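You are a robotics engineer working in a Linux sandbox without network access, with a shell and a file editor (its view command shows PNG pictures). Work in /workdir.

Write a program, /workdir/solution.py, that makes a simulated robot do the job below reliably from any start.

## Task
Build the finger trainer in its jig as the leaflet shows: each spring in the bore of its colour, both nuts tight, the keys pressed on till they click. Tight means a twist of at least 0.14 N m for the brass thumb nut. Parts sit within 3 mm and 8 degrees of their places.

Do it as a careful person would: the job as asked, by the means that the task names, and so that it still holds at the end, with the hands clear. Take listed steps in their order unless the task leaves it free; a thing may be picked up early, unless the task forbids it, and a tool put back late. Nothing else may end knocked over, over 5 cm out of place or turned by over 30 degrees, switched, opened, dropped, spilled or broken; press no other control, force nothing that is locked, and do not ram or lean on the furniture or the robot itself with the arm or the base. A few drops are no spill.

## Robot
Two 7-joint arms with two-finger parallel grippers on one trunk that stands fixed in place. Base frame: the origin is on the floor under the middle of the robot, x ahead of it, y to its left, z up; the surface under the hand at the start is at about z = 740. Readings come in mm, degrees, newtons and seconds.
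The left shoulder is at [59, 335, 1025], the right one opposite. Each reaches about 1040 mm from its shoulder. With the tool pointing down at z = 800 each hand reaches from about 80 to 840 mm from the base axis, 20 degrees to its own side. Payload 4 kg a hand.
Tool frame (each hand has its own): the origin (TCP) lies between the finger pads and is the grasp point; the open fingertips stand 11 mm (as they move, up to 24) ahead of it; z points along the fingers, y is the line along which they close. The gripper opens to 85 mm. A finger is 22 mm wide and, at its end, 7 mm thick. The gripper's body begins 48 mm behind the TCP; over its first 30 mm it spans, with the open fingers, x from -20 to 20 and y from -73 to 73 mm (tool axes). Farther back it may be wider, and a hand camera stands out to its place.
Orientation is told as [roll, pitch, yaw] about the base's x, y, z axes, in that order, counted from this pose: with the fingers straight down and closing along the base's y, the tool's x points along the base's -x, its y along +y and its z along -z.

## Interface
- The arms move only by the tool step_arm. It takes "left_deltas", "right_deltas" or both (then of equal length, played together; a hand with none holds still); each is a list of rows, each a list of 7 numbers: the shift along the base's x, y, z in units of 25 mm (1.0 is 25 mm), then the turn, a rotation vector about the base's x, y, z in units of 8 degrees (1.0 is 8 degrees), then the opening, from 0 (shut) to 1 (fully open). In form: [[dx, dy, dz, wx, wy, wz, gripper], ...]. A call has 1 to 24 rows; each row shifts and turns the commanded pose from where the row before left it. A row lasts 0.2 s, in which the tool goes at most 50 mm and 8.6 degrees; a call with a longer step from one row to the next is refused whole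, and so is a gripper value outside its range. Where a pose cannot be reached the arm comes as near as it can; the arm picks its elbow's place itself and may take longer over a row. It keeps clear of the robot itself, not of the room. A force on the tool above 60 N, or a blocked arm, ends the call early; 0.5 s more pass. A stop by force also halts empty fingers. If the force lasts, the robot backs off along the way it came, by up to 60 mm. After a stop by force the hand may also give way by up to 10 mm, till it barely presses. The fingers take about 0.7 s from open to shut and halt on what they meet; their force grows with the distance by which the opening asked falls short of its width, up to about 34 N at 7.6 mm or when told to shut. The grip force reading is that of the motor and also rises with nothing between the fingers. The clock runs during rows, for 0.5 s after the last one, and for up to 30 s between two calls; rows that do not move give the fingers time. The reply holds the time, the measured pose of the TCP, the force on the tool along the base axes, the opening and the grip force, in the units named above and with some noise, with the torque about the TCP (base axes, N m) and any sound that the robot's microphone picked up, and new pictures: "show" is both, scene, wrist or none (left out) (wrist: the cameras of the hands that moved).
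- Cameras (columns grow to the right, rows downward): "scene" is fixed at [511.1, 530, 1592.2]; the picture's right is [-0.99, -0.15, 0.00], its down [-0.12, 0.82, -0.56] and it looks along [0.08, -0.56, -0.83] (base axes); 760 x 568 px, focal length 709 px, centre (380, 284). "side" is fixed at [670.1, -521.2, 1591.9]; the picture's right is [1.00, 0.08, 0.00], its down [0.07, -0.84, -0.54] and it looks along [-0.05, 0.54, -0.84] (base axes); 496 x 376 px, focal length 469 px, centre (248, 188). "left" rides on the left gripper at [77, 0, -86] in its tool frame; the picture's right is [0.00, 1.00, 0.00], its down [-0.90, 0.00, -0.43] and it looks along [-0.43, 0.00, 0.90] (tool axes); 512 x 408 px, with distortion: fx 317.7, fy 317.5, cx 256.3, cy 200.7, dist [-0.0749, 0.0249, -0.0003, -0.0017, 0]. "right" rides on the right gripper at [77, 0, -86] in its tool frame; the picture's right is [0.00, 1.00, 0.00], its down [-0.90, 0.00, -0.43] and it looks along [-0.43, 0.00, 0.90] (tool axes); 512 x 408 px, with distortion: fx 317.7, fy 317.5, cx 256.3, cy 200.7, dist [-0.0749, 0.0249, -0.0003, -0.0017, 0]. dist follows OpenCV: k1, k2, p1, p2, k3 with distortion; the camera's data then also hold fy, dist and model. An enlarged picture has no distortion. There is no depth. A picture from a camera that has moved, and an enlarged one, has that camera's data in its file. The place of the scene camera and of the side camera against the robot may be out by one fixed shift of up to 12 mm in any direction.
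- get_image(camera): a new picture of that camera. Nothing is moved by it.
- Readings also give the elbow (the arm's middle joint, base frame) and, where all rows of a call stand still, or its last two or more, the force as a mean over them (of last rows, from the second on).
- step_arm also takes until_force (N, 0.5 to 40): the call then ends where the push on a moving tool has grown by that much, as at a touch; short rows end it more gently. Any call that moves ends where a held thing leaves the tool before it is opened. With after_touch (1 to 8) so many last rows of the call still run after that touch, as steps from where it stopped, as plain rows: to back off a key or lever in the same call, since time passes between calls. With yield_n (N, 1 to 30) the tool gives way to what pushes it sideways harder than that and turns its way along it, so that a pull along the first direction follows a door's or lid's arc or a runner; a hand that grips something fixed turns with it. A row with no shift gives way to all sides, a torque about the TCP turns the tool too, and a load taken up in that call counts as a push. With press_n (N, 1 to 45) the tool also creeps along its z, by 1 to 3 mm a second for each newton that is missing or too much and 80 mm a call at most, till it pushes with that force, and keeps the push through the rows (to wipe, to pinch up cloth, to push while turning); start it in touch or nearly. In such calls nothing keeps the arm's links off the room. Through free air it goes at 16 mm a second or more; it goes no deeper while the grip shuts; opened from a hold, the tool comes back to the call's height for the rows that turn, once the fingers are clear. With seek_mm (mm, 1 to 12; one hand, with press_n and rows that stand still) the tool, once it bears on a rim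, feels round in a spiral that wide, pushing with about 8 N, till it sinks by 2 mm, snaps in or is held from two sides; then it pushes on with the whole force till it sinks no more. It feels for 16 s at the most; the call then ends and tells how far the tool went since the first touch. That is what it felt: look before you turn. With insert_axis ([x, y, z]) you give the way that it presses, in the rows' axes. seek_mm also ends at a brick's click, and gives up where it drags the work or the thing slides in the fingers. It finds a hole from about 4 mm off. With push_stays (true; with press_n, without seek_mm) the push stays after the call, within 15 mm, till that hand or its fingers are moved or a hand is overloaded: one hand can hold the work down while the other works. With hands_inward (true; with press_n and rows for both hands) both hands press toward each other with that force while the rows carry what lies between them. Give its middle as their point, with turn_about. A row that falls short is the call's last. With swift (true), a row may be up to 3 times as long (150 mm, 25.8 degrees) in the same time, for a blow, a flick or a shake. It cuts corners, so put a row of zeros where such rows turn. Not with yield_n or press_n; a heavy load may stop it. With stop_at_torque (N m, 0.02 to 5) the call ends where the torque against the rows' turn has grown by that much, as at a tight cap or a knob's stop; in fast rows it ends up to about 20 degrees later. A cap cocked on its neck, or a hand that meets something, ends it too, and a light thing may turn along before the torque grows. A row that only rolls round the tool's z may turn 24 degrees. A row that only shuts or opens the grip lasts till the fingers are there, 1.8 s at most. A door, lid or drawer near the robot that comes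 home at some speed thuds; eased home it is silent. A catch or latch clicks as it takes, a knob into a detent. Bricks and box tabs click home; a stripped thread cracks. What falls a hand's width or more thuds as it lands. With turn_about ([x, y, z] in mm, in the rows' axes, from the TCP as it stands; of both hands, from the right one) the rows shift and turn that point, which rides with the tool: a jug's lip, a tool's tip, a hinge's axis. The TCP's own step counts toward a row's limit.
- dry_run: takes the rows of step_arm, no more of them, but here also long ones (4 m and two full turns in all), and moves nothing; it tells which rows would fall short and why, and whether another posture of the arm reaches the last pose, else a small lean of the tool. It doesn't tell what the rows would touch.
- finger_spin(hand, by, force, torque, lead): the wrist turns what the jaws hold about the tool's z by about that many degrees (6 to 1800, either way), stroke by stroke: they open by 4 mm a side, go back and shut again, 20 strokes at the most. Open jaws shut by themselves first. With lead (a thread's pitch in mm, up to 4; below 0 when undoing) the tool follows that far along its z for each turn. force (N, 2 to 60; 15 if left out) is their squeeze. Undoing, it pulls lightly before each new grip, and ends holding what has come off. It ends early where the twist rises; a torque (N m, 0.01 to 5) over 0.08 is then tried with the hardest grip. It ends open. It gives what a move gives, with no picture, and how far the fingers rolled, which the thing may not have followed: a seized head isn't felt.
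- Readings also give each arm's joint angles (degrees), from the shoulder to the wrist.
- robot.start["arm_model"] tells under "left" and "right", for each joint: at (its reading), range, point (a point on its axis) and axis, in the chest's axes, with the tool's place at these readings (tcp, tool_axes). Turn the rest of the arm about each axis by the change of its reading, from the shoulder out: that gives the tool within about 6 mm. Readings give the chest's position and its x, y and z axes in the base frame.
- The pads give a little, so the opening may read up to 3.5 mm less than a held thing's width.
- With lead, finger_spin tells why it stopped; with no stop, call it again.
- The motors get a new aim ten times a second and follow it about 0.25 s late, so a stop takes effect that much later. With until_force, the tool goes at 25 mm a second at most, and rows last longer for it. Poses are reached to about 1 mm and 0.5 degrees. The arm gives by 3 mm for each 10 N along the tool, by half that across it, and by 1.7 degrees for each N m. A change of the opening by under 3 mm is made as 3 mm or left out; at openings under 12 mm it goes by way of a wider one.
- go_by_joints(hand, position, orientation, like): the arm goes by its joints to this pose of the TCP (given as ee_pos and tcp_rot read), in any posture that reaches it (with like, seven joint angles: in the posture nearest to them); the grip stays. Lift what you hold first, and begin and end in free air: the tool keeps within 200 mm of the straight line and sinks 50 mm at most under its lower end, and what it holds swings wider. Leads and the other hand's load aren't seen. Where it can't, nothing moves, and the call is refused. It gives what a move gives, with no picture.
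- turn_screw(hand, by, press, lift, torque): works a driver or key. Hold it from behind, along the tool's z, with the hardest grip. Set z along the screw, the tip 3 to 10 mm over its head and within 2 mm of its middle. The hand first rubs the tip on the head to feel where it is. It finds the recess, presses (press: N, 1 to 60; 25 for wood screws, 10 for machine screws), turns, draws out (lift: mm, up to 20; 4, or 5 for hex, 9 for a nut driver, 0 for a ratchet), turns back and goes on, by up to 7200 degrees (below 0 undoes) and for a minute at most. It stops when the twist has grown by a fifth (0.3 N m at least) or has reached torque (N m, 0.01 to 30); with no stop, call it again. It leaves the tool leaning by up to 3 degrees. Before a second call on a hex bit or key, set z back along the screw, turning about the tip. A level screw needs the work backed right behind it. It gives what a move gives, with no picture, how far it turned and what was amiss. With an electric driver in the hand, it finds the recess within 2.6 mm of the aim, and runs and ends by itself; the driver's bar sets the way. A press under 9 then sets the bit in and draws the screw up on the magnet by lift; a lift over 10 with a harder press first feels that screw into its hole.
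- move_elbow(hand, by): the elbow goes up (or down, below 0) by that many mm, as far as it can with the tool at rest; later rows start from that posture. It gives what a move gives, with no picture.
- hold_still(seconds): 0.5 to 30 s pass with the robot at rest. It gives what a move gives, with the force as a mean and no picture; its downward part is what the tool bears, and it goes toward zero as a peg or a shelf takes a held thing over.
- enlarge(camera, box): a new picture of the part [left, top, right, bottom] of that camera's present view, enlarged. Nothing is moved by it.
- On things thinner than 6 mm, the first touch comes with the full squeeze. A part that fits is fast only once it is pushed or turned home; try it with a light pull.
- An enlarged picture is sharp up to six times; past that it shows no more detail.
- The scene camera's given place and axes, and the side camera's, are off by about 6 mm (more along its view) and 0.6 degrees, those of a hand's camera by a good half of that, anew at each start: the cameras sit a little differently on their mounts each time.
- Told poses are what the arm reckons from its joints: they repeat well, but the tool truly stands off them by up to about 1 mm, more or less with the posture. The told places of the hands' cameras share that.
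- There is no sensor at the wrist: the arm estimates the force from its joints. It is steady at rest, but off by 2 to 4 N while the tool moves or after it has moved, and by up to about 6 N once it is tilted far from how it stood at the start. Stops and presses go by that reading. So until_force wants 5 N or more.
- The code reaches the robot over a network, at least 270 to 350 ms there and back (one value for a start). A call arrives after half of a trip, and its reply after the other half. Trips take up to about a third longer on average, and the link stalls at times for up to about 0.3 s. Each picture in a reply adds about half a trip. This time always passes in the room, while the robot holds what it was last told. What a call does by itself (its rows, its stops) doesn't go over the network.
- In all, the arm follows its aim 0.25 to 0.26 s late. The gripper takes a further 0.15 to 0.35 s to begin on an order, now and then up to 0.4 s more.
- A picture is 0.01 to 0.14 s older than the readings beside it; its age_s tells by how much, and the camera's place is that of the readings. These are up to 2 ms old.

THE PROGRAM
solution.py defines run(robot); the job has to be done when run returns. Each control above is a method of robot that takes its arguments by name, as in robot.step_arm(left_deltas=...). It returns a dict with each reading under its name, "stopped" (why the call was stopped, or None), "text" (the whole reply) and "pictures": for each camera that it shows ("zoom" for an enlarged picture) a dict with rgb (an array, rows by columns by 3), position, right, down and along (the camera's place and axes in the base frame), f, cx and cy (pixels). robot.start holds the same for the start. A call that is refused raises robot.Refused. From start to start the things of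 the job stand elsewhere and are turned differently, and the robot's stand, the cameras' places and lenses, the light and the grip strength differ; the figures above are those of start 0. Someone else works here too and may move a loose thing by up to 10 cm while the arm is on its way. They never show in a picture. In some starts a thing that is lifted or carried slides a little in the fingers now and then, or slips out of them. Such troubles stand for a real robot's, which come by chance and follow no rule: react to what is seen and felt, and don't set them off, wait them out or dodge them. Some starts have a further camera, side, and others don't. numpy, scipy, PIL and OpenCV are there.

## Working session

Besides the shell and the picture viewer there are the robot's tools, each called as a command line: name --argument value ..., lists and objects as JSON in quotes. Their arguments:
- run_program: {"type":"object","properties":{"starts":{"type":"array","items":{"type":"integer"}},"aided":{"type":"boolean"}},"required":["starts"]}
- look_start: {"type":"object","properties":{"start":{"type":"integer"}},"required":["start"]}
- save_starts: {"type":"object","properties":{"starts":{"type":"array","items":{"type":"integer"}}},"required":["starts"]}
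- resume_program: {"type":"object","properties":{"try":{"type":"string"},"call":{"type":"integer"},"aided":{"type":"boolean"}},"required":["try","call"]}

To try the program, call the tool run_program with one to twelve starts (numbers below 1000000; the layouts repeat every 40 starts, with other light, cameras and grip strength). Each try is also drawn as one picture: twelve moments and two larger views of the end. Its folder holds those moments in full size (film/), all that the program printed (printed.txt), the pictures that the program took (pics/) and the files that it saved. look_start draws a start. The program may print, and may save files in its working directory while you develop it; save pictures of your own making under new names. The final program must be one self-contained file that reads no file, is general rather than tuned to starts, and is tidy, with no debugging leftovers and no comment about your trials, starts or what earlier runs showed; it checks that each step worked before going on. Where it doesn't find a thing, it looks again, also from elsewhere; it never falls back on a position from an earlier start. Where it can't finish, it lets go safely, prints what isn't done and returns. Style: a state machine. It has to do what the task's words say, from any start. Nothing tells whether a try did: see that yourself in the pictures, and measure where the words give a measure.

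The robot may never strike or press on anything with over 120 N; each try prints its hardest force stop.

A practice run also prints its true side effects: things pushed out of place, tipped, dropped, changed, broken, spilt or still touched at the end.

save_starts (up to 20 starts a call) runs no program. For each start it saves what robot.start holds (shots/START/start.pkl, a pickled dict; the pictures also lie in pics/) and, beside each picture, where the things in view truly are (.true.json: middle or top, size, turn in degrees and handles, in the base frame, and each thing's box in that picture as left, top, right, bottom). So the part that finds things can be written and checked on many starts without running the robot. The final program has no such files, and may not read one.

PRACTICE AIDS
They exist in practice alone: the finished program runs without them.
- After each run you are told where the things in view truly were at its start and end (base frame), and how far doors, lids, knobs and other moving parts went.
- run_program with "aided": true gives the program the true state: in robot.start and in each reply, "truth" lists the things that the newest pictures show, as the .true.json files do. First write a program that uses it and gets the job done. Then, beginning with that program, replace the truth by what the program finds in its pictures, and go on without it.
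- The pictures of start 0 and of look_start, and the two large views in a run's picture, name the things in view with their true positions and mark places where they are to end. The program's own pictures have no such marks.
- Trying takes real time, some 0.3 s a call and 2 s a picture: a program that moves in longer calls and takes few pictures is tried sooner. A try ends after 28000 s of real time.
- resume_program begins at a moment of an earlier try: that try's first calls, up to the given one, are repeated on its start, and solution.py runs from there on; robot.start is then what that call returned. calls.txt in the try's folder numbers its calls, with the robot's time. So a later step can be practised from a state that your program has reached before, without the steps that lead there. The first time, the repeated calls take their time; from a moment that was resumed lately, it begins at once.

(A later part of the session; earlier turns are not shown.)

```bash
cd /workdir && cat src/g_job.py
```

```text
# ----------------------------------------------------------------------------
# The state machine
# ----------------------------------------------------------------------------

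PARKING = (480.0, 340.0, 950.0)
LOOKOUTS_Y = (30, 200, 370, -30, -200, -370)
LOOKOUT_ROUNDS = ((690, 330), (610, 300), (740, 260))     # x of the camera, and its height over the table
OVERVIEW_HEIGHT, TRAVEL_HEIGHT = 290.0, 150.0
NEAR_SIDE = (520.0, 150.0)      # the middle of the stretch of table on which fallen parts are stood up
THREAD_PITCH, NUT_TORQUE, PROOF_TORQUE = 0.8, 0.19, 0.26
PINCHED_PRESS, HARDEST_PRESS = 20.0, 46.0


class State(Enum):
    PREPARE = "prepare"
    NEXT_STEP = "next_step"
    SEARCH = "search"
    FIND = "find"
    SURVEY = "survey"
    PICK = "pick"
    SET_DOWN = "set_down"
    AIM = "aim"
    INSERT = "insert"
    PRESS = "press"
    RELEASE = "release"
    CHECK = "check"
    LOST = "lost"
    TIGHTEN = "tighten"
    PUSH = "push"
    MEASURE = "measure"
    GIVE_UP = "give_up"
    FINISH = "finish"
    DONE = "done"


MOST_VISITS = {State.FIND: 70, State.PICK: 16, State.AIM: 12, State.CHECK: 12, State.TIGHTEN: 4, State.PUSH: 3,
               State.MEASURE: 5}


class Job:
    """Each state is a method that does its share of the work and names the next state."""

    def __init__(self, robot):
        self.rig, self.table = Rig(robot), Table()
        self.arm = self.rig.left
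        self.to_do = list(STEPS)
        self.trouble = ""
        self.lookout_visits = Counter()
        self.lead = self.overview = self.planner = self.plan = self.target = None
        self.begin_step()

    def run(self, state=State.PREPARE):
        while state is not State.DONE:
            self.visits[state] += 1
            if self.visits[state] > MOST_VISITS.get(state, np.inf):
                state = self.fail(f"too many tries to {state.value}")
            try:
                state = getattr(self, state.value)()
            except self.rig.robot.Refused as refusal:
                state = State.DONE if state is State.FINISH else (
                    State.FINISH if state is State.GIVE_UP else self.fail(f"a move was refused: {refusal}"))

    # What the states share

    @property
    def step(self):
        return self.to_do[0]

    @property
    def wanted(self):
        return JIG if self.table.jig is None else self.step.kind

    @property
    def holding(self):
        width = self.plan.grip.width
        return self.arm.asked_opening < width - 2 < self.arm.opening < width + 3

    def begin_step(self):
        self.visits, self.failed_grasps, self.plan = Counter(), [], None
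        self.hunch = place_of(self.arm.tool if self.table.jig is None else self.table.jig)
        self.begin_search(0)

    def begin_search(self, round_number):
        self.search_round, self.lookouts = round_number, list(LOOKOUTS_Y)

    def fail(self, trouble):
        self.trouble = trouble
        return State.GIVE_UP

    def travel(self, goal, **options):
        return self.arm.travel(goal, self.table.height + TRAVEL_HEIGHT, **options)

    def hover(self, goal):
        """Travels to a pose from which something is to be measured finely."""
        return self.travel(goal, show="wrist")

    def park(self):
        arm = self.arm
        aside = pose(np.multiply(PARKING, [1, arm.side, 1]), attitude(90 * arm.side, WORK_PITCH))
        self.travel(aside)
        if arm.wrist_flipped:
            arm.unflip(aside)

    def use(self, arm):
        if arm is not self.arm:
            self.park()
            self.arm = arm

    def use_arm_for(self, y, leeway):
        if y * self.arm.side < -leeway:
            self.use(self.rig.left if y > 0 else self.rig.right)

    def look_over(self, place, height=OVERVIEW_HEIGHT):
        """Takes a whole picture from above a place, and notes what it shows."""
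        if self.arm.wrist_flipped:
            self.park()
        self.travel(self.arm.over([place[0], place[1] + 0.12 * height * self.arm.side, self.table.height + height]))
        view = self.arm.look()
        self.table.note(view, [JIG] if self.wanted is JIG else {step.kind for step in self.to_do})
        return view

    def find_from_above(self, guess):
        """Where the step's part stands on the trainer; None if it doesn't show."""
        self.use_arm_for(guess[1, 3], 40)
        self.hover(self.arm.over(place_of(guess) + Z * 220))
        where, quality = locate(self.arm.look_at(self.step.kind.box(guess), 6), self.step.seat.fitted, guess, 3)
        return where if quality > 0.5 else None

    def come_down_on(self, part, height, opening):
        """Brings the upright fingers down till their tips are at a height over a part's foot."""
        arm = self.arm
        goal = pose(place_of(part) + Z * (height + fingertip_reach(opening)), attitude(90 * arm.side))
        arm.asked_opening = opening
        self.travel(shifted(goal, Z * 25))
        arm.settle(shifted(goal, Z * 15))
        return arm.go(goal, speed=25, until_force=8) or arm.settle(goal)

    def press_home(self, hardest):
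        """Pushes down, a little at a time and in line, till it clicks; then takes the load off."""
        arm, start = self.arm, self.arm.tool
        while not self.rig.clicked and arm.read("contact_force")[2] < hardest and arm.miss(start)[2] > -9:
            if arm.shift(-0.7 * arm.miss(start) * [1, 1, 0] - 4 * Z, speed=12, loaded=True):
                break
            if self.rig.clicked:
                arm.shift(-2 * Z, speed=12, loaded=True)
        arm.go(shifted(start, Z * arm.miss(start)[2]), speed=30)

    def on_frame(self, x, height):
        return self.table.work @ pose([x, 0, height])

    def tool_at(self, height):
        """The tool's pose that has the held part's foot at this height, in line with its seat."""
        return self.target @ pose(Z * height, turn(Z, self.plan.flip)) @ inverse(self.plan.hold)

    def held_height(self):
        return (inverse(self.target) @ self.arm.tool @ self.plan.hold)[2, 3]

    def standoffs(self):
        """Poses over the seat from which it shows beside the held part, the best first."""
        arm, seat, entry = self.arm, self.step.seat, self.tool_at(self.step.seat.entry)
        base = self.on_frame(self.step.x, seat.base_height)
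        tools = [arm.drawn_in(shifted(entry, Z * STANDOFF_HEIGHT - away * unit(entry[:3, 0] * [1, 1, 0]) - inward * X),
                              FULL_REACH - 4) for away, inward in seat.standoffs]

        def share_hidden(tool):
            eye = place_of(tool @ arm.mount)
            points = apply(base, np.concatenate(seat.base(apply(inverse(base), eye)))[:, 0])
            screens = [self.step.kind.screen(tool @ self.plan.hold), *finger_boxes(tool, self.plan.grip.width)]
            return np.any([hidden_by(eye, points, *box) for box in screens], 0).mean()

        shares = [share_hidden(tool) for tool in tools]
        return [tools[k] for k in np.argsort(np.maximum(shares, min(shares) + 0.12), kind="stable")]

    def standoff(self, state):
        """A new one of the standoffs for each visit to a state."""
        standoffs = self.standoffs()
        return standoffs[max(self.visits[state] - 1, 0) % len(standoffs)]

    def measure_hold(self):
        """Looks at the part in the fingers; tells if it showed."""
        arm, plan = self.arm, self.plan
        hold = hold_seen(arm.look_at(self.step.kind.box(arm.tool @ plan.hold), 8), self.step, plan.waist, plan.hold)
        plan.hold = plan.hold if hold is None else hold
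        return hold is not None

    def find_base(self, reach=3.0):
        """Looks for what the step's part goes on; gives the seat's pose, or None if it doesn't show."""
        seat = self.step.seat
        guess = self.on_frame(self.step.x, seat.base_height)
        view = self.arm.look_at(corners(guess, *seat.base_size, 0.7 * seat.base_size[2]), 5)
        if self.holding:
            view.screens.append(self.step.kind.screen(view.tool @ self.plan.hold))
        base, quality = locate(view, seat.base, guess, reach, 1.5 * self.step.kind.long)
        return base @ pose(-Z * seat.base_height) if quality > 0.5 else None

    def put_at(self, place):
        """Sets the held part down at a place and lets go; tells if it was still held there."""
        arm, plan = self.arm, self.plan
        self.travel(shifted(place @ inverse(plan.hold), Z * HOVER))
        if self.holding:
            known = plan.rest is not None or self.measure_hold()
            down = place @ inverse(plan.hold)
            arm.go(shifted(down, Z * (6 if known else 20)))
            arm.go(shifted(down, -Z * (3 if known else 12)), speed=12, until_force=6)
        held = self.holding
        arm.grip(plan.grip.width + 14)
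        arm.shift(Z * HOVER)
        return held

    def grasp_failed(self):
        """Notes the grasp, so that another is tried; after two, the part may not be standing as it should."""
        self.failed_grasps.append(self.plan.grasp)
        if len(self.failed_grasps) > 1:
            self.table.upset.add(self.step.kind)
        return State.FIND

    def try_anew(self):
        """Aims again; but every third time the part is set down, to be looked at and taken afresh."""
        if self.visits[State.AIM] % 3:
            return State.AIM
        self.table.upset.add(self.step.kind)
        return State.SET_DOWN

    # The states

    def prepare(self):
        """Brings both hands to their sides and finds how their cameras sit."""
        for self.arm in (self.rig.right, self.rig.left):
            self.park()
            for _ in range(3):
                if self.arm.calibrate():
                    break
                self.arm.shift([50, 0, 0], rest=1)
            else:
                return self.fail(f"the {self.arm.name} camera doesn't show its fingers")
        self.begin_step()
        self.hunch[1] = 1.0
        return State.SEARCH

    def next_step(self):
        step = self.to_do.pop(0)
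        if not step.tighten:
            self.table.built.append((step.kind, self.on_frame(step.x, step.seat.height)))
        self.begin_step()
        if not self.to_do:
            return State.FINISH
        return State.TIGHTEN if self.step.tighten else State.FIND

    def search(self):
        """Looks down from the next lookout; when all have been tried, begins anew from others."""
        if not self.lookouts:
            if self.search_round + 1 == len(LOOKOUT_ROUNDS):
                return self.fail(f"no {self.wanted.name} is to be seen that can be taken")
            if self.wanted is JIG or self.search_round == 0:
                self.table.doubt(self.wanted)
            self.begin_search(self.search_round + 1)
        y = min(self.lookouts, key=lambda y: abs(y - self.hunch[1]) + 300 * self.lookout_visits[y]
                + 200 * (y * self.arm.side < 0))
        self.lookouts.remove(y)
        self.lookout_visits[y] += 1
        self.use_arm_for(y, 0)
        x, height = LOOKOUT_ROUNDS[self.search_round]
        self.look_over([x, y], height)
        return State.FIND

    def find(self):
        """Follows up the nearest lead, and chooses a grip if it is the part."""
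        kind, table = self.wanted, self.table
        lead = table.nearest_lead(kind, self.hunch, unlikely_too=not self.lookouts)
        if lead is None:
            self.visits[State.FIND] -= 1
            return State.SEARCH
        self.hunch = place_of(lead.where)
        self.use_arm_for(self.hunch[1], 20)
        table.leads.remove(lead)
        view = self.look_over(self.hunch)
        seen = table.nearest_lead(kind, self.hunch, unlikely_too=True)
        if seen is None or not near(seen, kind, lead.where, 30):
            if self.search_round == 0 or not lead.likely or kind is JIG:
                table.rule_out(lead)
                return State.FIND
            seen = lead
        self.lead, self.overview = seen, view
        if kind in table.upset:
            return State.SURVEY
        where = identify(self.arm.look_at(kind.box(seen.where), 10), kind, table.guesses(view, seen), 7)
        if where is None and seen.likely and kind is not JIG:
            return State.SURVEY
        if where is None:
            table.rule_out(seen)
            return State.FIND
        if kind is JIG:
            table.set_jig(where)
            table.note(view, {step.kind for step in self.to_do})
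            self.begin_step()
            return State.FIND
        self.planner = Planner(table, [view], self.step, where)
        self.plan = self.planner.best_grip(self.rig.arms, self.arm, self.failed_grasps)
        return State.SURVEY if self.plan is None else State.PICK

    def survey(self):
        """Looks at a lead from three sides, for a part that may lie anyhow, and chooses how to take it."""
        arm, kind, table, lead = self.arm, self.step.kind, self.table, self.lead
        ground = pose([*lead.where[:2, 3], table.height], lead.where[:3, :3])
        on_trainer = box_distance(place_of(ground), table.jig, *TRAINER) < 15
        space = corners(ground, kind.size[0] + 25, 30 + 30 * (kind is FRAME), 95 if on_trainer else 45)
        views, close_views = [self.overview], [arm.look_at(space)]
        for lean in (turn(X, 20 * arm.side), turn(Y, -22)):
            self.travel(arm.over(place_of(ground) + lean @ Z * 270, lean @ attitude(90 * arm.side, WORK_PITCH)))
            views.append(arm.look())
            close_views.append(arm.look_at(space))
        poses = [where for where in any_pose(close_views, kind, lead.where, table.height)
                 if not table.is_built(kind, where)]
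        self.plan = None
        if poses and tilt_of(poses[0]) < 0.5:
            self.planner = Planner(table, views, self.step, poses[0])
            self.plan = self.planner.best_grip(self.rig.arms, arm, self.failed_grasps)
        if poses and self.plan is None:
            views.append(self.look_over(np.multiply(NEAR_SIDE, [1, arm.side]), 330))
            self.planner = Planner(table, views, self.step, poses[0])
            self.plan = self.planner.best_rescue(self.rig.arms, arm, self.failed_grasps)
        if self.plan is None:
            table.rule_out(lead)
            return State.FIND
        return State.PICK

    def pick(self):
        """Looks again from close by, grips the part and lifts it."""
        plan, kind, grip = self.plan, self.step.kind, self.plan.grip
        self.use(plan.arm)
        arm = self.arm
        arm.asked_opening = grip.opening
        self.hover(shifted(plan.grasp, Z * HOVER))
        view = arm.look_at(kind.box(plan.part), 7)
        if plan.rest is None:
            part = identify(view, kind, [plan.part], 4)
        else:
            part, quality = refit([view], kind, plan.part, [1.5, 1.5, 0.3, 0, 0, 2])
            part = part if quality > 0.5 else plan.part
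        if part is None:
            return self.grasp_failed()
        plan.part = part
        arm.go(shifted(plan.grasp, Z * (HOVER - 6)), plan.grasp, speed=25, until_force=8)
        if norm(arm.miss(plan.grasp)) < 2.5:
            arm.grip(grip.squeeze)
        if not self.holding:
            arm.grip(grip.opening)
            arm.shift(Z * HOVER)
            return self.grasp_failed()
        hold = inverse(arm.tool) @ part
        plan.hold = shifted(hold, -Y * apply(hold, plan.waist)[1])
        self.table.clear(kind, part)
        arm.shift(Z * HOVER)
        if not self.holding:
            return State.LOST
        self.target = self.on_frame(self.step.x, 0)
        return State.SET_DOWN if plan.flip is None else State.AIM

    def set_down(self):
        """Puts the part on a free place in easy reach, to take it anew."""
        place = self.planner.free_place(self.plan)
        if place is None:
            place = self.plan.part
            self.failed_grasps.append(self.plan.grasp)
        if not self.put_at(place):
            return State.LOST
        self.hunch = apply(place, self.step.kind.middle) * [1, 1, 0] + Z * self.table.height
        self.table.false_leads.clear()
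        self.table.leads.append(Lead(self.step.kind, pose(self.hunch), True))
        return State.FIND

    def aim(self):
        """Carries the part to beside its seat, and measures both from there."""
        standoff = self.standoff(State.AIM)
        self.arm.travel(standoff, standoff[2, 3], show="wrist")
        if not self.holding:
            return State.LOST
        target = self.find_base() if self.measure_hold() else None
        if target is None:
            return self.try_anew()
        self.target = target
        return State.INSERT

    def insert(self):
        """Lowers the part onto its seat, feeling for the way in if it catches."""
        arm, kind, seat = self.arm, self.step.kind, self.step.seat
        self.rig.clicked = False
        arm.go(self.tool_at(seat.entry + (25 if kind.long else 15)))
        if self.holding:
            arm.settle(self.tool_at(seat.entry + 3))
        if not self.holding:
            return State.LOST
        slack = min(2.5, 0.7 * (seat.entry - seat.height))
        if kind is NUT:
            arm.shift(-Z * (self.held_height() - seat.height + 2), speed=12)
        else:
            arm.shift(-Z * (self.held_height() - seat.height + 2), speed=15, until_force=7)
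        if self.holding and self.held_height() > seat.height + slack:
            if kind is PLATE or self.held_height() > seat.entry - 2.5:
                arm.play([STILL] * 2, press_n=6, seek_mm=3, insert_axis=[0, 0, -1])
            if self.holding and seat.height + slack < self.held_height() < seat.entry - 2.5:
                arm.shift(-Z * (self.held_height() - seat.height + 2), speed=15, until_force=10)
            if self.holding and norm(arm.miss(self.tool_at(0))[:2]) > 1.5:
                arm.go(self.tool_at(self.held_height()), speed=10)
        if not self.holding:
            return State.RELEASE
        if self.held_height() > max(seat.height + slack, (seat.entry + seat.height) / 2):
            arm.shift(Z * (seat.entry + 12 - self.held_height()), speed=30)
            return self.try_anew()
        return State.PRESS if kind is KEY else State.RELEASE

    def press(self):
        """Presses the key on while it is still in the fingers."""
        self.press_home(PINCHED_PRESS)
        return State.RELEASE

    def release(self):
        """Opens the fingers and draws back to where the seat shows."""
        arm, standoff = self.arm, self.standoffs()[0]
        arm.grip(self.step.grip.width + 10)
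        clear = arm.drawn_in(shifted(arm.aim, Z * min(standoff[2, 3] - arm.aim[2, 3], 45)), FULL_REACH)
        arm.go(clear, standoff, speed=90, rest=1)
        return State.CHECK

    def check(self):
        """Sees whether the part is on its seat."""
        step, seat = self.step, self.step.seat
        heights = (seat.height, KEY_HEIGHT) if step.kind is KEY else (seat.height,)
        view = self.arm.look_at(step.kind.box(self.target @ pose(Z * seat.height)), 7)
        for height in heights[::-1]:
            guess = self.target @ pose(Z * height)
            where, quality = locate(view, seat.fitted, guess, 2, 1.0 * step.kind.long)
            if quality > 0.68 and marks_shown(view, step.kind, where) > 0.3:
                if step.kind is FRAME:
                    self.table.work = where
                return State.MEASURE if step.kind is KEY else State.NEXT_STEP
        if self.visits[State.CHECK] % 3 == 0 or (step.kind is not PLATE and self.find_base() is not None):
            return State.LOST
        self.arm.go(shifted(self.standoff(State.CHECK), Z * 20), rest=1)
        return State.CHECK

    def lost(self):
        """The part has left the fingers: looks first at the place under the hand."""
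        self.hunch = apply(self.arm.tool, Z * fingertip_reach(0)) * [1, 1, 0] + Z * self.table.height
        self.arm.grip(self.plan.grip.width + 10)
        self.table.doubt(self.step.kind)
        self.begin_search(0)
        self.look_over(self.hunch)
        return State.FIND

    def tighten(self):
        """Spins the nut down with the wrist till the twist is reached."""
        self.use_arm_for(self.on_frame(self.step.x, 0)[1, 3], 0)
        nut = self.find_from_above(self.on_frame(self.step.x, (NUT_HEIGHT + NUT_SEAT.height) / 2))
        if nut is None:
            return State.TIGHTEN
        arm = self.arm
        stopped = self.come_down_on(nut, 14, NUT_GRIP.width + 10)
        for _ in range(5):
            stopped = stopped or arm.spin(1440, THREAD_PITCH, 15, NUT_TORQUE)
        tight = "rose to the torque" in (stopped or "")
        if tight:
            arm.spin(30, THREAD_PITCH, 30, PROOF_TORQUE)
        arm.shift(Z * 30)
        return State.MEASURE if tight else State.TIGHTEN

    def push(self):
        """Presses a key that isn't home from above, with the shut fingers."""
        key = self.find_from_above(self.on_frame(self.step.x, KEY_SEAT.height))
        if key is not None:
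            self.rig.clicked = False
            self.come_down_on(key, KEY.size[2] + 1, 0)
            self.press_home(HARDEST_PRESS)
            self.arm.shift(Z * 30)
        return State.MEASURE

    def measure(self):
        """Sees from the side whether the nut or the key is right down, against the plate."""
        arm, step = self.arm, self.step
        height, slack = (KEY_HEIGHT, 2.5) if step.kind is KEY else (NUT_HEIGHT, 2.2)
        lean = 40 - 5 * self.visits[State.MEASURE]
        eye = place_of(self.on_frame(0, POST_TOP)) + turn(Y, -lean) @ Z * 260 + Y * 15 * arm.side
        self.travel(arm.over(eye, turn(Y, 15 - lean) @ attitude(90 * arm.side, WORK_PITCH)))
        frame, quality = locate(arm.look_at(corners(self.table.work, *TRAINER, 20), 2), built_outline,
                                self.table.work, 3, 1.5)
        guess = frame @ pose([step.x, 0, height])
        rise = rise_seen(arm.look_at(step.kind.box(guess), 12), step.seat.fitted, guess)
        if quality < 0.5 or rise is None or rise < -4:
            return State.MEASURE
        if rise < slack:
            return State.NEXT_STEP
        return State.PUSH if step.kind is KEY else State.TIGHTEN

    def give_up(self):
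        """Sets down what is held, and tells what is left."""
        print(f"Stopped: {self.trouble}. Not done:", "; ".join(step.text for step in self.to_do))
        if self.plan is not None and self.holding:
            self.put_at(self.plan.part)
        return State.FINISH

    def finish(self):
        self.park()
        if not self.to_do:
            print("The finger trainer is built.")
        return State.DONE


def run(robot):
    Job(robot).run()
```

```bash
cd /workdir && cat src/b_vision.py src/d_shapes.py
```

```text
# ----------------------------------------------------------------------------
# Pictures, and the fitting of outlines to them
# ----------------------------------------------------------------------------

CAMERA_TILT = 25.49
CAMERA_MOUNT = pose([76.76, 0.0, -86.69], turn(Y, -CAMERA_TILT) @ turn(Z, 90))
CAMERA_SIZE = np.array([512.0, 408.0])
PAD_HALF_WIDTH, PAD_LENGTH, PAD_THICKNESS, PAD_RUBBER = 11.0, 37.35, 6.66, 1.64


def fingertip_reach(opening):
    """How far the fingertips stand ahead of the TCP; they swing on links."""
    return float(np.sqrt(57.49 ** 2 - (opening / 2 - 5.5) ** 2) - 33.3)


def finger_boxes(tool, opening):
    """Boxes round the pads and their links, each a pose with two opposite corners."""
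    half, tip = opening / 2, fingertip_reach(opening)
    return [(tool, (-x, side * (half + inner), tip - back), (x, side * (half + outer), tip - front))
            for x, inner, outer, back, front in ((11.5, -0.6, 8, 38, -0.3), (8, 7, 19, 38, 8), (15, 1, 30, 70, 38))
            for side in (1, -1)]


# Colours are told against the table's mat, which cancels light and colour cast.
# The arguments are logarithms: red over green, blue over green, and brightness.
COLOURS = {
    "mat": lambda r, b, light: (abs(r - b) < 0.11) & (abs(b) < 0.12),
    "orange": lambda r, b, light: (r > 0.47) & (b < -0.52) & (light > -0.7),
    "wood": lambda r, b, light: (r > 0.27) & (r < 0.5) & (b < -0.33) & (b > -0.2 - 1.2 * r),
    "white": lambda r, b, light: (r - b > 0.12) & (r - b < 0.54) & (r > 0) & (light > -0.2),
    "brass": lambda r, b, light: ((r > 0.1) & (r < 0.6) & (b < -0.24 - 1.2 * r)) | ((r - b > 0.2) & (light > 0.35)),
    "teal": lambda r, b, light: (r < -0.27) & (abs(b + 0.07) < 0.2),
    "yellow": lambda r, b, light: (r > 0.1) & (r < 0.48) & (b < -0.24 - 1.2 * r),
    "red": lambda r, b, light: (r > 0.55) & (b > -0.1 - 0.5 * r),
    "green": lambda r, b, light: (r < 0.05) & (b < -0.3),
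    "blue": lambda r, b, light: b > 0.14,
}


def told_camera(picture):
    axes = np.stack([picture["right"], picture["down"], picture["along"]], 1)
    return pose(picture["position"], Rotation.from_matrix(axes).as_matrix())


class View:
    """A picture of a hand's camera, with the camera's and the tool's pose."""

    def __init__(self, picture, mount, opening, mat=None, told_mount=CAMERA_MOUNT):
        self.rgb, self.mat = picture["rgb"], mat
        self.focal = np.array([picture["f"], picture.get("fy", picture["f"])], float)
        self.centre = np.array([picture["cx"], picture["cy"]], float) - 0.5
        self.distortion = np.array(picture.get("dist", np.zeros(5)), float)
        self.tool = told_camera(picture) @ inverse(told_mount)
        self.camera = self.tool @ mount
        self.opening, self.screens = opening, finger_boxes(self.tool, opening)
        self.smooth = cv2.GaussianBlur(self.rgb.astype(np.float32), (0, 0), 1.0)
        self.light = cv2.GaussianBlur((self.rgb.astype(np.float32) / 255) ** 2.2, (0, 0), 1.0)

    @property
    def eye(self):
        return place_of(self.camera)

    def project(self, points):
        seen = apply(inverse(self.camera), points)
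        depth = np.maximum(seen[..., 2], 1.0)
        x, y = np.clip(seen[..., 0] / depth, -2, 2), np.clip(seen[..., 1] / depth, -2, 2)
        k1, k2, p1, p2, _ = self.distortion
        r2 = x * x + y * y
        gain = 1 + k1 * r2 + k2 * r2 * r2
        bent = np.stack([x * gain + 2 * p1 * x * y + p2 * (r2 + 2 * x * x),
                         y * gain + p1 * (r2 + 2 * y * y) + 2 * p2 * x * y], -1)
        return self.centre + self.focal * bent

    def point_at(self, pixels, height):
        """Where the rays of these pixels meet the level plane at that height."""
        bent = (np.asarray(pixels, float) - self.centre) / self.focal
        straight = bent
        for _ in range(4):
            r2 = (straight ** 2).sum(-1, keepdims=True)
            straight = bent / (1 + self.distortion[0] * r2 + self.distortion[1] * r2 * r2)
        rays = np.concatenate([straight, np.ones_like(straight[..., :1])], -1) @ self.camera[:3, :3].T
        return self.eye + rays * (height - self.eye[2]) / np.minimum(rays[..., 2:], -0.05)

    def scale_at(self, point):
        """Pixels for each mm at that point."""
        return self.focal[0] / max(apply(inverse(self.camera), point)[2], 1.0)

    def shows(self, points, margin=4):
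        """Which points lie in the picture, and not behind the fingers or what they hold."""
        pixels = self.project(points)
        size = np.array(self.rgb.shape[1::-1])
        inside = ((pixels > margin) & (pixels < size - margin)).all(-1)
        for box in self.screens:
            inside &= ~hidden_by(self.eye, points, *box)
        return inside

    def sample(self, image, pixels):
        """Values of an image of this view at pixels of any shape (..., 2)."""
        flat = pixels.reshape(-1, 2).astype(np.float32)
        rows = -(-len(flat) // 1024)
        padded = np.zeros((rows * 1024, 2), np.float32)
        padded[:len(flat)] = flat
        values = cv2.remap(image, padded.reshape(rows, 1024, 2), None, cv2.INTER_LINEAR,
                           borderMode=cv2.BORDER_REPLICATE)
        return values.reshape(rows * 1024, -1)[:len(flat)].reshape(pixels.shape[:-1] + image.shape[2:])

    @property
    def free_rows(self):
        """How many of the picture's rows, from its top, are clear of the fingers."""
        corner = apply(self.tool, [PAD_HALF_WIDTH, 0, fingertip_reach(self.opening)])
        return int(np.clip(self.project(corner)[1] - 5, 1, len(self.rgb)))

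    def mat_colour(self):
        tones = np.log(self.smooth[:self.free_rows:2, ::2].reshape(-1, 3) + 4)
        blueness = tones[:, 2] - tones[:, 0]
        return np.median(tones[abs(blueness - np.percentile(blueness, 70)) < 0.1], 0)

    def is_colour(self, name, values):
        red, green, blue = np.moveaxis(np.log(values + 4) - self.mat, -1, 0)
        burnt_out = values[..., 1] > 230
        return COLOURS[name](red - green, blue - green, green + burnt_out)

    def mask(self, name):
        return self.is_colour(name, self.smooth)

    def share(self, name, points):
        """The share of the points in view that have this colour."""
        points = points[self.shows(points, 1)]
        if len(points) == 0:
            return 0.0
        return float(self.is_colour(name, self.sample(self.smooth, self.project(points))).mean())

    def covered_by(self, points, margin=0.0):
        """A mask of the pixels that the points' hull takes up, widened by a margin in mm."""
        hull = cv2.convexHull(np.round(self.project(points)).astype(np.int32))
        mask = np.zeros(self.rgb.shape[:2], np.uint8)
        cv2.fillConvexPoly(mask, hull, 1)
        cv2.polylines(mask, [hull], True, 1, 1 + int(2 * margin * self.scale_at(points.mean(0))))
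        return mask > 0


def line(start, end, count):
    """Points of an edge, each with the edge's direction: an array (count, 2, 3)."""
    start, end = np.array(start, float), np.array(end, float)
    along = (np.arange(count)[:, None] + 0.5) / count
    return np.stack([start + (end - start) * along, np.tile(unit(end - start), (count, 1))], 1)


def arc(centre, radius, count, middle=0.0, half_span=180.0):
    angles = np.radians(middle + half_span * (2 * (np.arange(count) + 0.5) / count - 1))
    cos, sin, flat = np.cos(angles), np.sin(angles), np.zeros(count)
    return np.stack([np.array(centre, float) + radius * np.stack([cos, sin, flat], 1),
                     np.stack([-sin, cos, flat], 1)], 1)


def edges_in_view(view, outline, where):
    """The outline's points in the part's own axes that this view can show."""
    edges = np.concatenate(outline(apply(inverse(where), view.eye)))
    return edges[view.shows(apply(where, edges[:, 0]))]


def pixel_normals(view, edges, where):
    pixels = view.project(apply(where, edges[:, 0]))
    along = unit(view.project(apply(where, edges[:, 0] + 0.1 * edges[:, 1])) - pixels)
    return pixels, np.stack([along[:, 1], -along[:, 0]], 1)


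def nearest_edges(view, pixels, normals, reach):
    """For each pixel, the strongest edge within reach along its normal."""
    reach = max(3, int(reach))
    steps = np.arange(-reach - 3, reach + 4)
    along = np.stack([-normals[:, 1], normals[:, 0]], 1)
    grid = (pixels[:, None, None] + normals[:, None, None] * steps[None, :, None, None]
            + along[:, None, None] * np.arange(-2, 3)[None, None, :, None])
    profile = view.sample(view.light, grid).mean(2)
    slope = np.linalg.norm(gaussian_filter1d(profile, 1.0, axis=1, order=1), axis=2)
    contrast = 116 * slope / (gaussian_filter1d(profile.mean(2), 2.0, axis=1) + 0.004) ** 0.55
    merit = np.sqrt(contrast) * np.exp(-0.5 * (steps / reach) ** 2)
    merit[:, 1:-1] *= (slope[:, 1:-1] >= slope[:, 2:]) & (slope[:, 1:-1] >= slope[:, :-2])
    merit[:, :3] = merit[:, -3:] = 0
    rows, best = np.arange(len(pixels)), merit.argmax(1).clip(1, len(steps) - 2)
    before, peak, after = (slope[rows, best + k] for k in (-1, 0, 1))
    offset = steps[best] + np.clip(0.5 * (before - after) / (before - 2 * peak + after - 1e-12), -1, 1)
    return pixels + normals * offset[:, None], (merit[rows, best] > 0) & (contrast[rows, best] > 1.0)


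def best_match(view, outline, guess, candidates, slack=0.35):
    """Of the candidate poses, the one whose outline lies best on the picture's edges."""
    edges = edges_in_view(view, outline, guess)
    if len(edges) < 8:
        return guess
    blur = max(1.0, slack * view.scale_at(place_of(guess)))
    tone = cv2.GaussianBlur(view.smooth, (0, 0), blur)
    slopes = [cv2.Sobel(tone, cv2.CV_32F, *order) * blur / 8 for order in ((1, 0), (0, 1))]
    _, normals = pixel_normals(view, edges, guess)
    pixels = view.project(apply_each(candidates, edges[:, 0]))
    gx, gy = (view.sample(slope, pixels) for slope in slopes)
    across = np.linalg.norm(gx * normals[:, :1] + gy * normals[:, 1:], axis=-1)
    along = np.linalg.norm(gx * normals[:, 1:] - gy * normals[:, :1], axis=-1)
    merit = np.maximum(across - along, 0) / (across + 6.0)
    return candidates[merit.mean(1).argmax()]


def pose_grid(guess, pivot, *ranges):
    """Poses round a guess; each range is (which of the six freedoms, reach, step)."""
    axes = [np.arange(-round(reach / step), round(reach / step) + 1) * step for _, reach, step in ranges]
    mesh = np.stack(np.meshgrid(*axes, indexing="ij"), -1).reshape(-1, len(ranges))
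    six = np.zeros((len(mesh), 6))
    six[:, [freedom for freedom, _, _ in ranges]] = mesh
    moves = np.tile(np.eye(4), (len(mesh), 1, 1))
    moves[:, :3, 3] = six[:, :3]
    moves[:, :3, :3] = Rotation.from_rotvec(six[:, 3:], degrees=True).as_matrix()
    return pivot @ moves @ inverse(pivot) @ guess


def fit_outline(sightings, guess, spread, pivot=None, reaches=(1.2, 0.8, 0.5, 0.4)):
    """Refines a pose so that outlines lie on the edges of their pictures.

    sightings are pairs of a view and an outline.  spread tells how far the pose
    may be off, as three shifts and three turns in the pivot's axes.  Returns
    the pose and the share of the outline that found its edge.
    """
    pivot = guess if pivot is None else pivot
    stiffness = 1 / np.maximum(np.asarray(spread, float), 1e-3) ** 2
    six = np.zeros(6)

    def moved(by):
        return pivot @ small_pose(by) @ inverse(pivot) @ guess

    for reach in reaches:
        pairs, total = [], 0
        for view, outline in sightings:
            edges = edges_in_view(view, outline, moved(six))
            if len(edges) == 0:
                continue
            scale = view.scale_at(apply(moved(six), edges[:, 0].mean(0)))
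            pixels, normals = pixel_normals(view, edges, moved(six))
            found, good = nearest_edges(view, pixels, normals, reach * scale)
            pairs.append((view, edges[good, 0], found[good], normals[good] / scale))
            close = max(0.25, 0.9 / scale)
            total += len(edges)
        if sum(len(points) for _, points, _, _ in pairs) < 8:
            return guess, 0.0

        def misses(by):
            where = moved(by)
            return np.concatenate([((view.project(apply(where, points)) - found) * normals).sum(1)
                                   for view, points, found, normals in pairs])

        for width in (reach / 2, reach / 3, reach / 3):
            miss = misses(six)
            slope = np.stack([(misses(six + 1e-3 * step) - miss) / 1e-3 for step in np.eye(6)], 1)
            weight = 1 / (1 + (miss / width) ** 2) ** 2 / 0.2 ** 2
            six = six - np.linalg.solve(slope.T @ (slope * weight[:, None]) + np.diag(stiffness),
                                        slope.T @ (weight * miss) + stiffness * six)
    return moved(six), float((np.abs(misses(six)) < close).sum() / total)


# ----------------------------------------------------------------------------
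# The parts' shapes.  Each has its origin in the middle of its foot and z up;
# the x of the long ones points to the round end.  The jig's origin is on the
# floor of its pocket.  An outline gives the edges that show from a place.
# ----------------------------------------------------------------------------

JIG_FLOOR, JIG_DEPTH = 10.0, 14.0
JIG_BASE, JIG_BLOCK = (115.0, 40.0, 0.0), (90.0, 22.0, JIG_DEPTH)
FRAME_HEIGHT, POST_TOP, STUD_TOP, STUD_X = 34.0, 53.0, 70.0, 66.0
BORES = {"yellow": -33.0, "red": -11.0, "green": 11.0, "blue": 33.0}
PLATE_THICKNESS, PLATE_RADIUS = 6.0, 11.88
TRAY_HEIGHT = 16.0
TRAINER = (78.0, 12.0, 88.0)


def rim(eye, radius, z, count, far=False, half_span=75.0, x=0.0):
    """The stretch of a level circle that faces the eye, or lies away from it."""
    return arc((x, 0, z), radius, count, heading(eye - x * X) + 180 * far, half_span)


def flanks(eye, radius, low, high, count, x=0.0):
    """The two lines at which an upright cylinder ends as seen from the eye."""
    distance = norm((eye - x * X)[:2])
    if distance < 1.5 * radius:
        return []
    spots = [x * X + turn(Z, heading(eye - x * X) + side * np.degrees(np.arccos(radius / distance))) @ X * radius
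             for side in (1, -1)]
    return [line(spot + low * Z, spot + high * Z, count) for spot in spots]


def jig_outline(eye):
    z = JIG_DEPTH
    edges = [line((-78.65, -10, z), (-78.65, 10, z), 8), arc((STUD_X, 0, z), 12.65, 12, 0, 85)]
    for side in (1, -1):
        edges += [line((-84, side * 22, z), (84, side * 22, z), 20),
                  line((side * 90, -16, z), (side * 90, 16, z), 10),
                  line((-75, side * 12.65, z), (64, side * 12.65, z), 20)]
    return edges


def label_outline(x):
    """The coloured strips on either side of a bore."""
    z, edges = FRAME_HEIGHT + 0.2, []
    for side in (1, -1):
        edges.append(line((x - 6, side * 8.5, z), (x + 6, side * 8.5, z), 4))
        edges += [line((x + end, side * 9, z), (x + end, side * 12, z), 1) for end in (7, -7)]
    return edges


def bore_outline(eye, x=0.0):
    return [arc((x, 0, FRAME_HEIGHT), 6.92, 16), *label_outline(x)]


def post_outline(eye, x):
    return [*flanks(eye, 2.45, POST_TOP + 8, STUD_TOP - 2, 4, x), rim(eye, 8.0, POST_TOP - 1.5, 8, far=True, x=x)]


def frame_top_outline(eye, bore=bore_outline):
    z, far = FRAME_HEIGHT, -12 * np.sign(eye[1])
    edges = [line((-78, -11, z), (-78, 11, z), 6)]
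    for x in BORES.values():
        edges += bore(eye, x)
    for side in (1, -1):
        edges += [line((side * 42, far, z), (side * 58, far, z), 5), *post_outline(eye, side * STUD_X)]
    return edges


def side_label_outline(eye):
    """The coloured patches on the frame's side, where that side shows."""
    near, z, edges = 12.2 * np.sign(eye[1]), FRAME_HEIGHT, []
    for x in BORES.values():
        edges += [line((x - 6, near, z - 12), (x + 6, near, z - 12), 4)]
        edges += [line((x + end, near, z - 11), (x + end, near, z - 1), 3) for end in (7, -7)]
    return edges if abs(eye[1]) > 45 else []


def frame_outline(eye):
    near = 12.2 * np.sign(eye[1])
    foot = [line((-70, near, 0), (60, near, 0), 20)] if abs(eye[1]) > 30 else []
    return frame_top_outline(eye) + side_label_outline(eye) + foot


def filled_frame_outline(eye):
    """The frame with springs and plungers in it, which hide the bores and the far strips."""
    sides = (1, -1) if abs(eye[1]) < 25 else (np.sign(eye[1]),)
    edges = side_label_outline(eye)
    for x in BORES.values():
        edges += [line((x + end, side * 9, FRAME_HEIGHT), (x + end, side * 12, FRAME_HEIGHT), 2)
                  for side in sides for end in (7, -7)]
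        edges.append(rim(eye, 4.0, 76.5, 6, far=True, half_span=90, x=x))
    for x in (STUD_X, -STUD_X):
        edges += [arc((x, 0, STUD_TOP - 0.5), 2.2, 10), *flanks(eye, 2.45, POST_TOP + 3, STUD_TOP - 2, 4, x)]
    return edges


def built_outline(eye):
    """The frame with the plate on it, from one side."""
    near, top = PLATE_RADIUS * np.sign(eye[1]), POST_TOP + PLATE_THICKNESS
    return [*side_label_outline(eye), line((-62, near, POST_TOP), (62, near, POST_TOP), 30),
            *(line((side * 46, -near, top), (side * 55, -near, top), 5) for side in (1, -1))]


def plate_edge_outline(eye):
    z, edges = PLATE_THICKNESS, []
    for side in (1, -1):
        edges += [line((-62, side * PLATE_RADIUS, z), (62, side * PLATE_RADIUS, z), 24),
                  arc((side * STUD_X, 0, z), PLATE_RADIUS, 12, 90 - side * 90, 70)]
    return edges


def plate_outline(eye):
    holes = [arc((x, 0, PLATE_THICKNESS), 4.78, 14) for x in BORES.values()]
    holes += [arc((side * STUD_X, 0, PLATE_THICKNESS), 3.15, 10) for side in (1, -1)]
    return holes + plate_edge_outline(eye)


def stud_outline(eye):
    """A stud as it stands out of the plate; the origin is that of the frame, under the stud."""
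    plate_top = POST_TOP + PLATE_THICKNESS
    return [rim(eye, 2.45, STUD_TOP - 0.8, 10, far=True, half_span=90),
            *flanks(eye, 2.45, plate_top + 2, STUD_TOP - 1, 5), rim(eye, 3.15, plate_top, 8)]


def spring_top_outline(eye):
    return [rim(eye, 6.35, 39.2, 16, far=True, half_span=100), arc((0, 0, 39.2), 4.85, 16)]


def spring_outline(eye):
    return [*spring_top_outline(eye), rim(eye, 6.35, 0.8, 14), *flanks(eye, 6.2, 3, 37, 8)]


def plunger_top_outline(eye):
    return [arc((0, 0, 42), 2.5, 12), arc((0, 0, 40.5), 4.0, 16), *flanks(eye, 4.0, 26, 39, 4)]


def plunger_outline(eye):
    return [*plunger_top_outline(eye), rim(eye, 7.45, 13.2, 18, half_span=95)]


def nut_top_outline(eye):
    return [arc((0, 0, 24), 9.0, 24), arc((0, 0, 24), 2.8, 14)]


def nut_outline(eye):
    return [*nut_top_outline(eye), rim(eye, 7.0, 0.3, 8, half_span=50)]


def key_outline(eye):
    return [rim(eye, 9.5, 13.0, 18, far=True, half_span=85), rim(eye, 9.5, 0.4, 18, half_span=80),
            *flanks(eye, 9.5, 1, 12, 4)]


@dataclass(frozen=True, eq=False)
class Body:
    """A part's shape as it is known whichever way it lies."""
    outline: Callable
    skin: dict          # for each colour, points with the way they face (zero: every way)
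    rests: dict         # the tilts at which it may rest on the table, each with its middle's height
    hinge: np.ndarray   # the one of its axes that stays level as it tips over
    coiled: bool = False    # its ends are alike, and its broken edges tell less than how it fills its colour


def facing(points, way=(0, 0, 0)):
    return np.stack([points, np.tile(way, (len(points), 1))], 1)


def spots(xs, ys, z):
    return np.array(list(product(xs, ys, np.atleast_1d(z))), float)


def ring(radius, z, count=12):
    return arc((0, 0, z), radius, count)[:, 0]


def turned_body(colour, rests, profile, coiled=False):
    """A round part, from its radii and heights from foot to top."""
    radii, heights = np.array(profile, float).T
    barrels = [(r, z, z2) for (r, z), (r2, z2) in zip(profile, profile[1:]) if r == r2]

    def outline(eye):
        edges = [arc((0, 0, z), r, int(2.5 * r) + 8) for r, z in profile]
        for r, low, high in barrels:
            edges += flanks(eye, r, low + 0.5, high - 0.5, int((high - low) / 2) + 1)
        edges = np.concatenate(edges)
        rays = edges[:, :1] + unit(eye - edges[:, :1]) * np.arange(0.5, 45, 0.5)[:, None]
        inside = np.hypot(rays[..., 0], rays[..., 1]) < np.interp(rays[..., 2], heights, radii, 0, 0) - 0.1
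        return [edges[~inside.any(1)]]

    skin = np.concatenate([ring(r - 0.3, z, 8) for r, low, high in barrels for z in (low, high)])
    return Body(outline, {colour: facing(skin)}, rests, Y, coiled)


def tipped_frame_outline(eye):
    near, way = 12.1 * np.sign(eye[1]), unit(eye - FRAME_HEIGHT * Z)
    edges = []
    for x in (STUD_X, -STUD_X):
        edges += flanks(eye, 8.0, FRAME_HEIGHT + 6, POST_TOP - 2, 4, x) + flanks(eye, 2.45, POST_TOP + 5, STUD_TOP, 4, x)
    if way[2] > 0.2:
        edges += [edge for x in BORES.values() for edge in bore_outline(eye, x)]
    if abs(way[1]) > 0.2:
        edges += [*side_label_outline(eye), line((-76, near, 0), (64, near, 0), 20), line((-78, near, 1), (-78, near, 33), 6)]
    if abs(way[1]) > 0.2 and way[2] < 0.2:
        edges.append(line((-52, near, FRAME_HEIGHT), (52, near, FRAME_HEIGHT), 16))
    return edges


def label_skin(x):
    xs = (x - 6, x + 6)
    return np.concatenate([facing(spots(xs, (-11.5, 11.5), FRAME_HEIGHT), Z),
                           *(facing(spots(xs, (side * 12.2,), (23, 33)), side * Y) for side in (1, -1))])


FRAME_BODY = Body(tipped_frame_outline, {colour: label_skin(x) for colour, x in BORES.items()},
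                  {0: 35, 90: 12, -90: 12}, X)
PLATE_SKIN = np.r_[spots(np.linspace(-66, 66, 9), (-11.5, 11.5), 6), spots((-77, 77), (0,), 6)]
PLATE_BODY = Body(plate_outline, {"white": facing(PLATE_SKIN)}, {0: 3}, Y)
SPRING_BODIES = {colour: turned_body(colour, {0: 20, 90: 6.4}, ((4.85, 0), (6.35, 0), (6.35, 40), (4.85, 40)), True)
                 for colour in BORES}
PLUNGER_BODY = turned_body("white", {0: 21, 97: 6.6}, ((3, 0), (4.5, 1.5), (4.5, 12), (7.45, 13.2), (7.45, 14.8),
                                                       (4, 16), (4, 40.5), (2.5, 42)))
NUT_BODY = turned_body("brass", {0: 12, 90: 9, 180: 12}, ((2.8, 0), (7, 0), (7, 12), (9, 12), (9, 24), (2.8, 24)))
KEY_BODY = turned_body("teal", {0: 7, 90: 9.5, 180: 7},
                       ((4.25, 0), (9, 0), (9.5, 0.5), (9.5, 8), (9.5, 13), (8.5, 14)))
```

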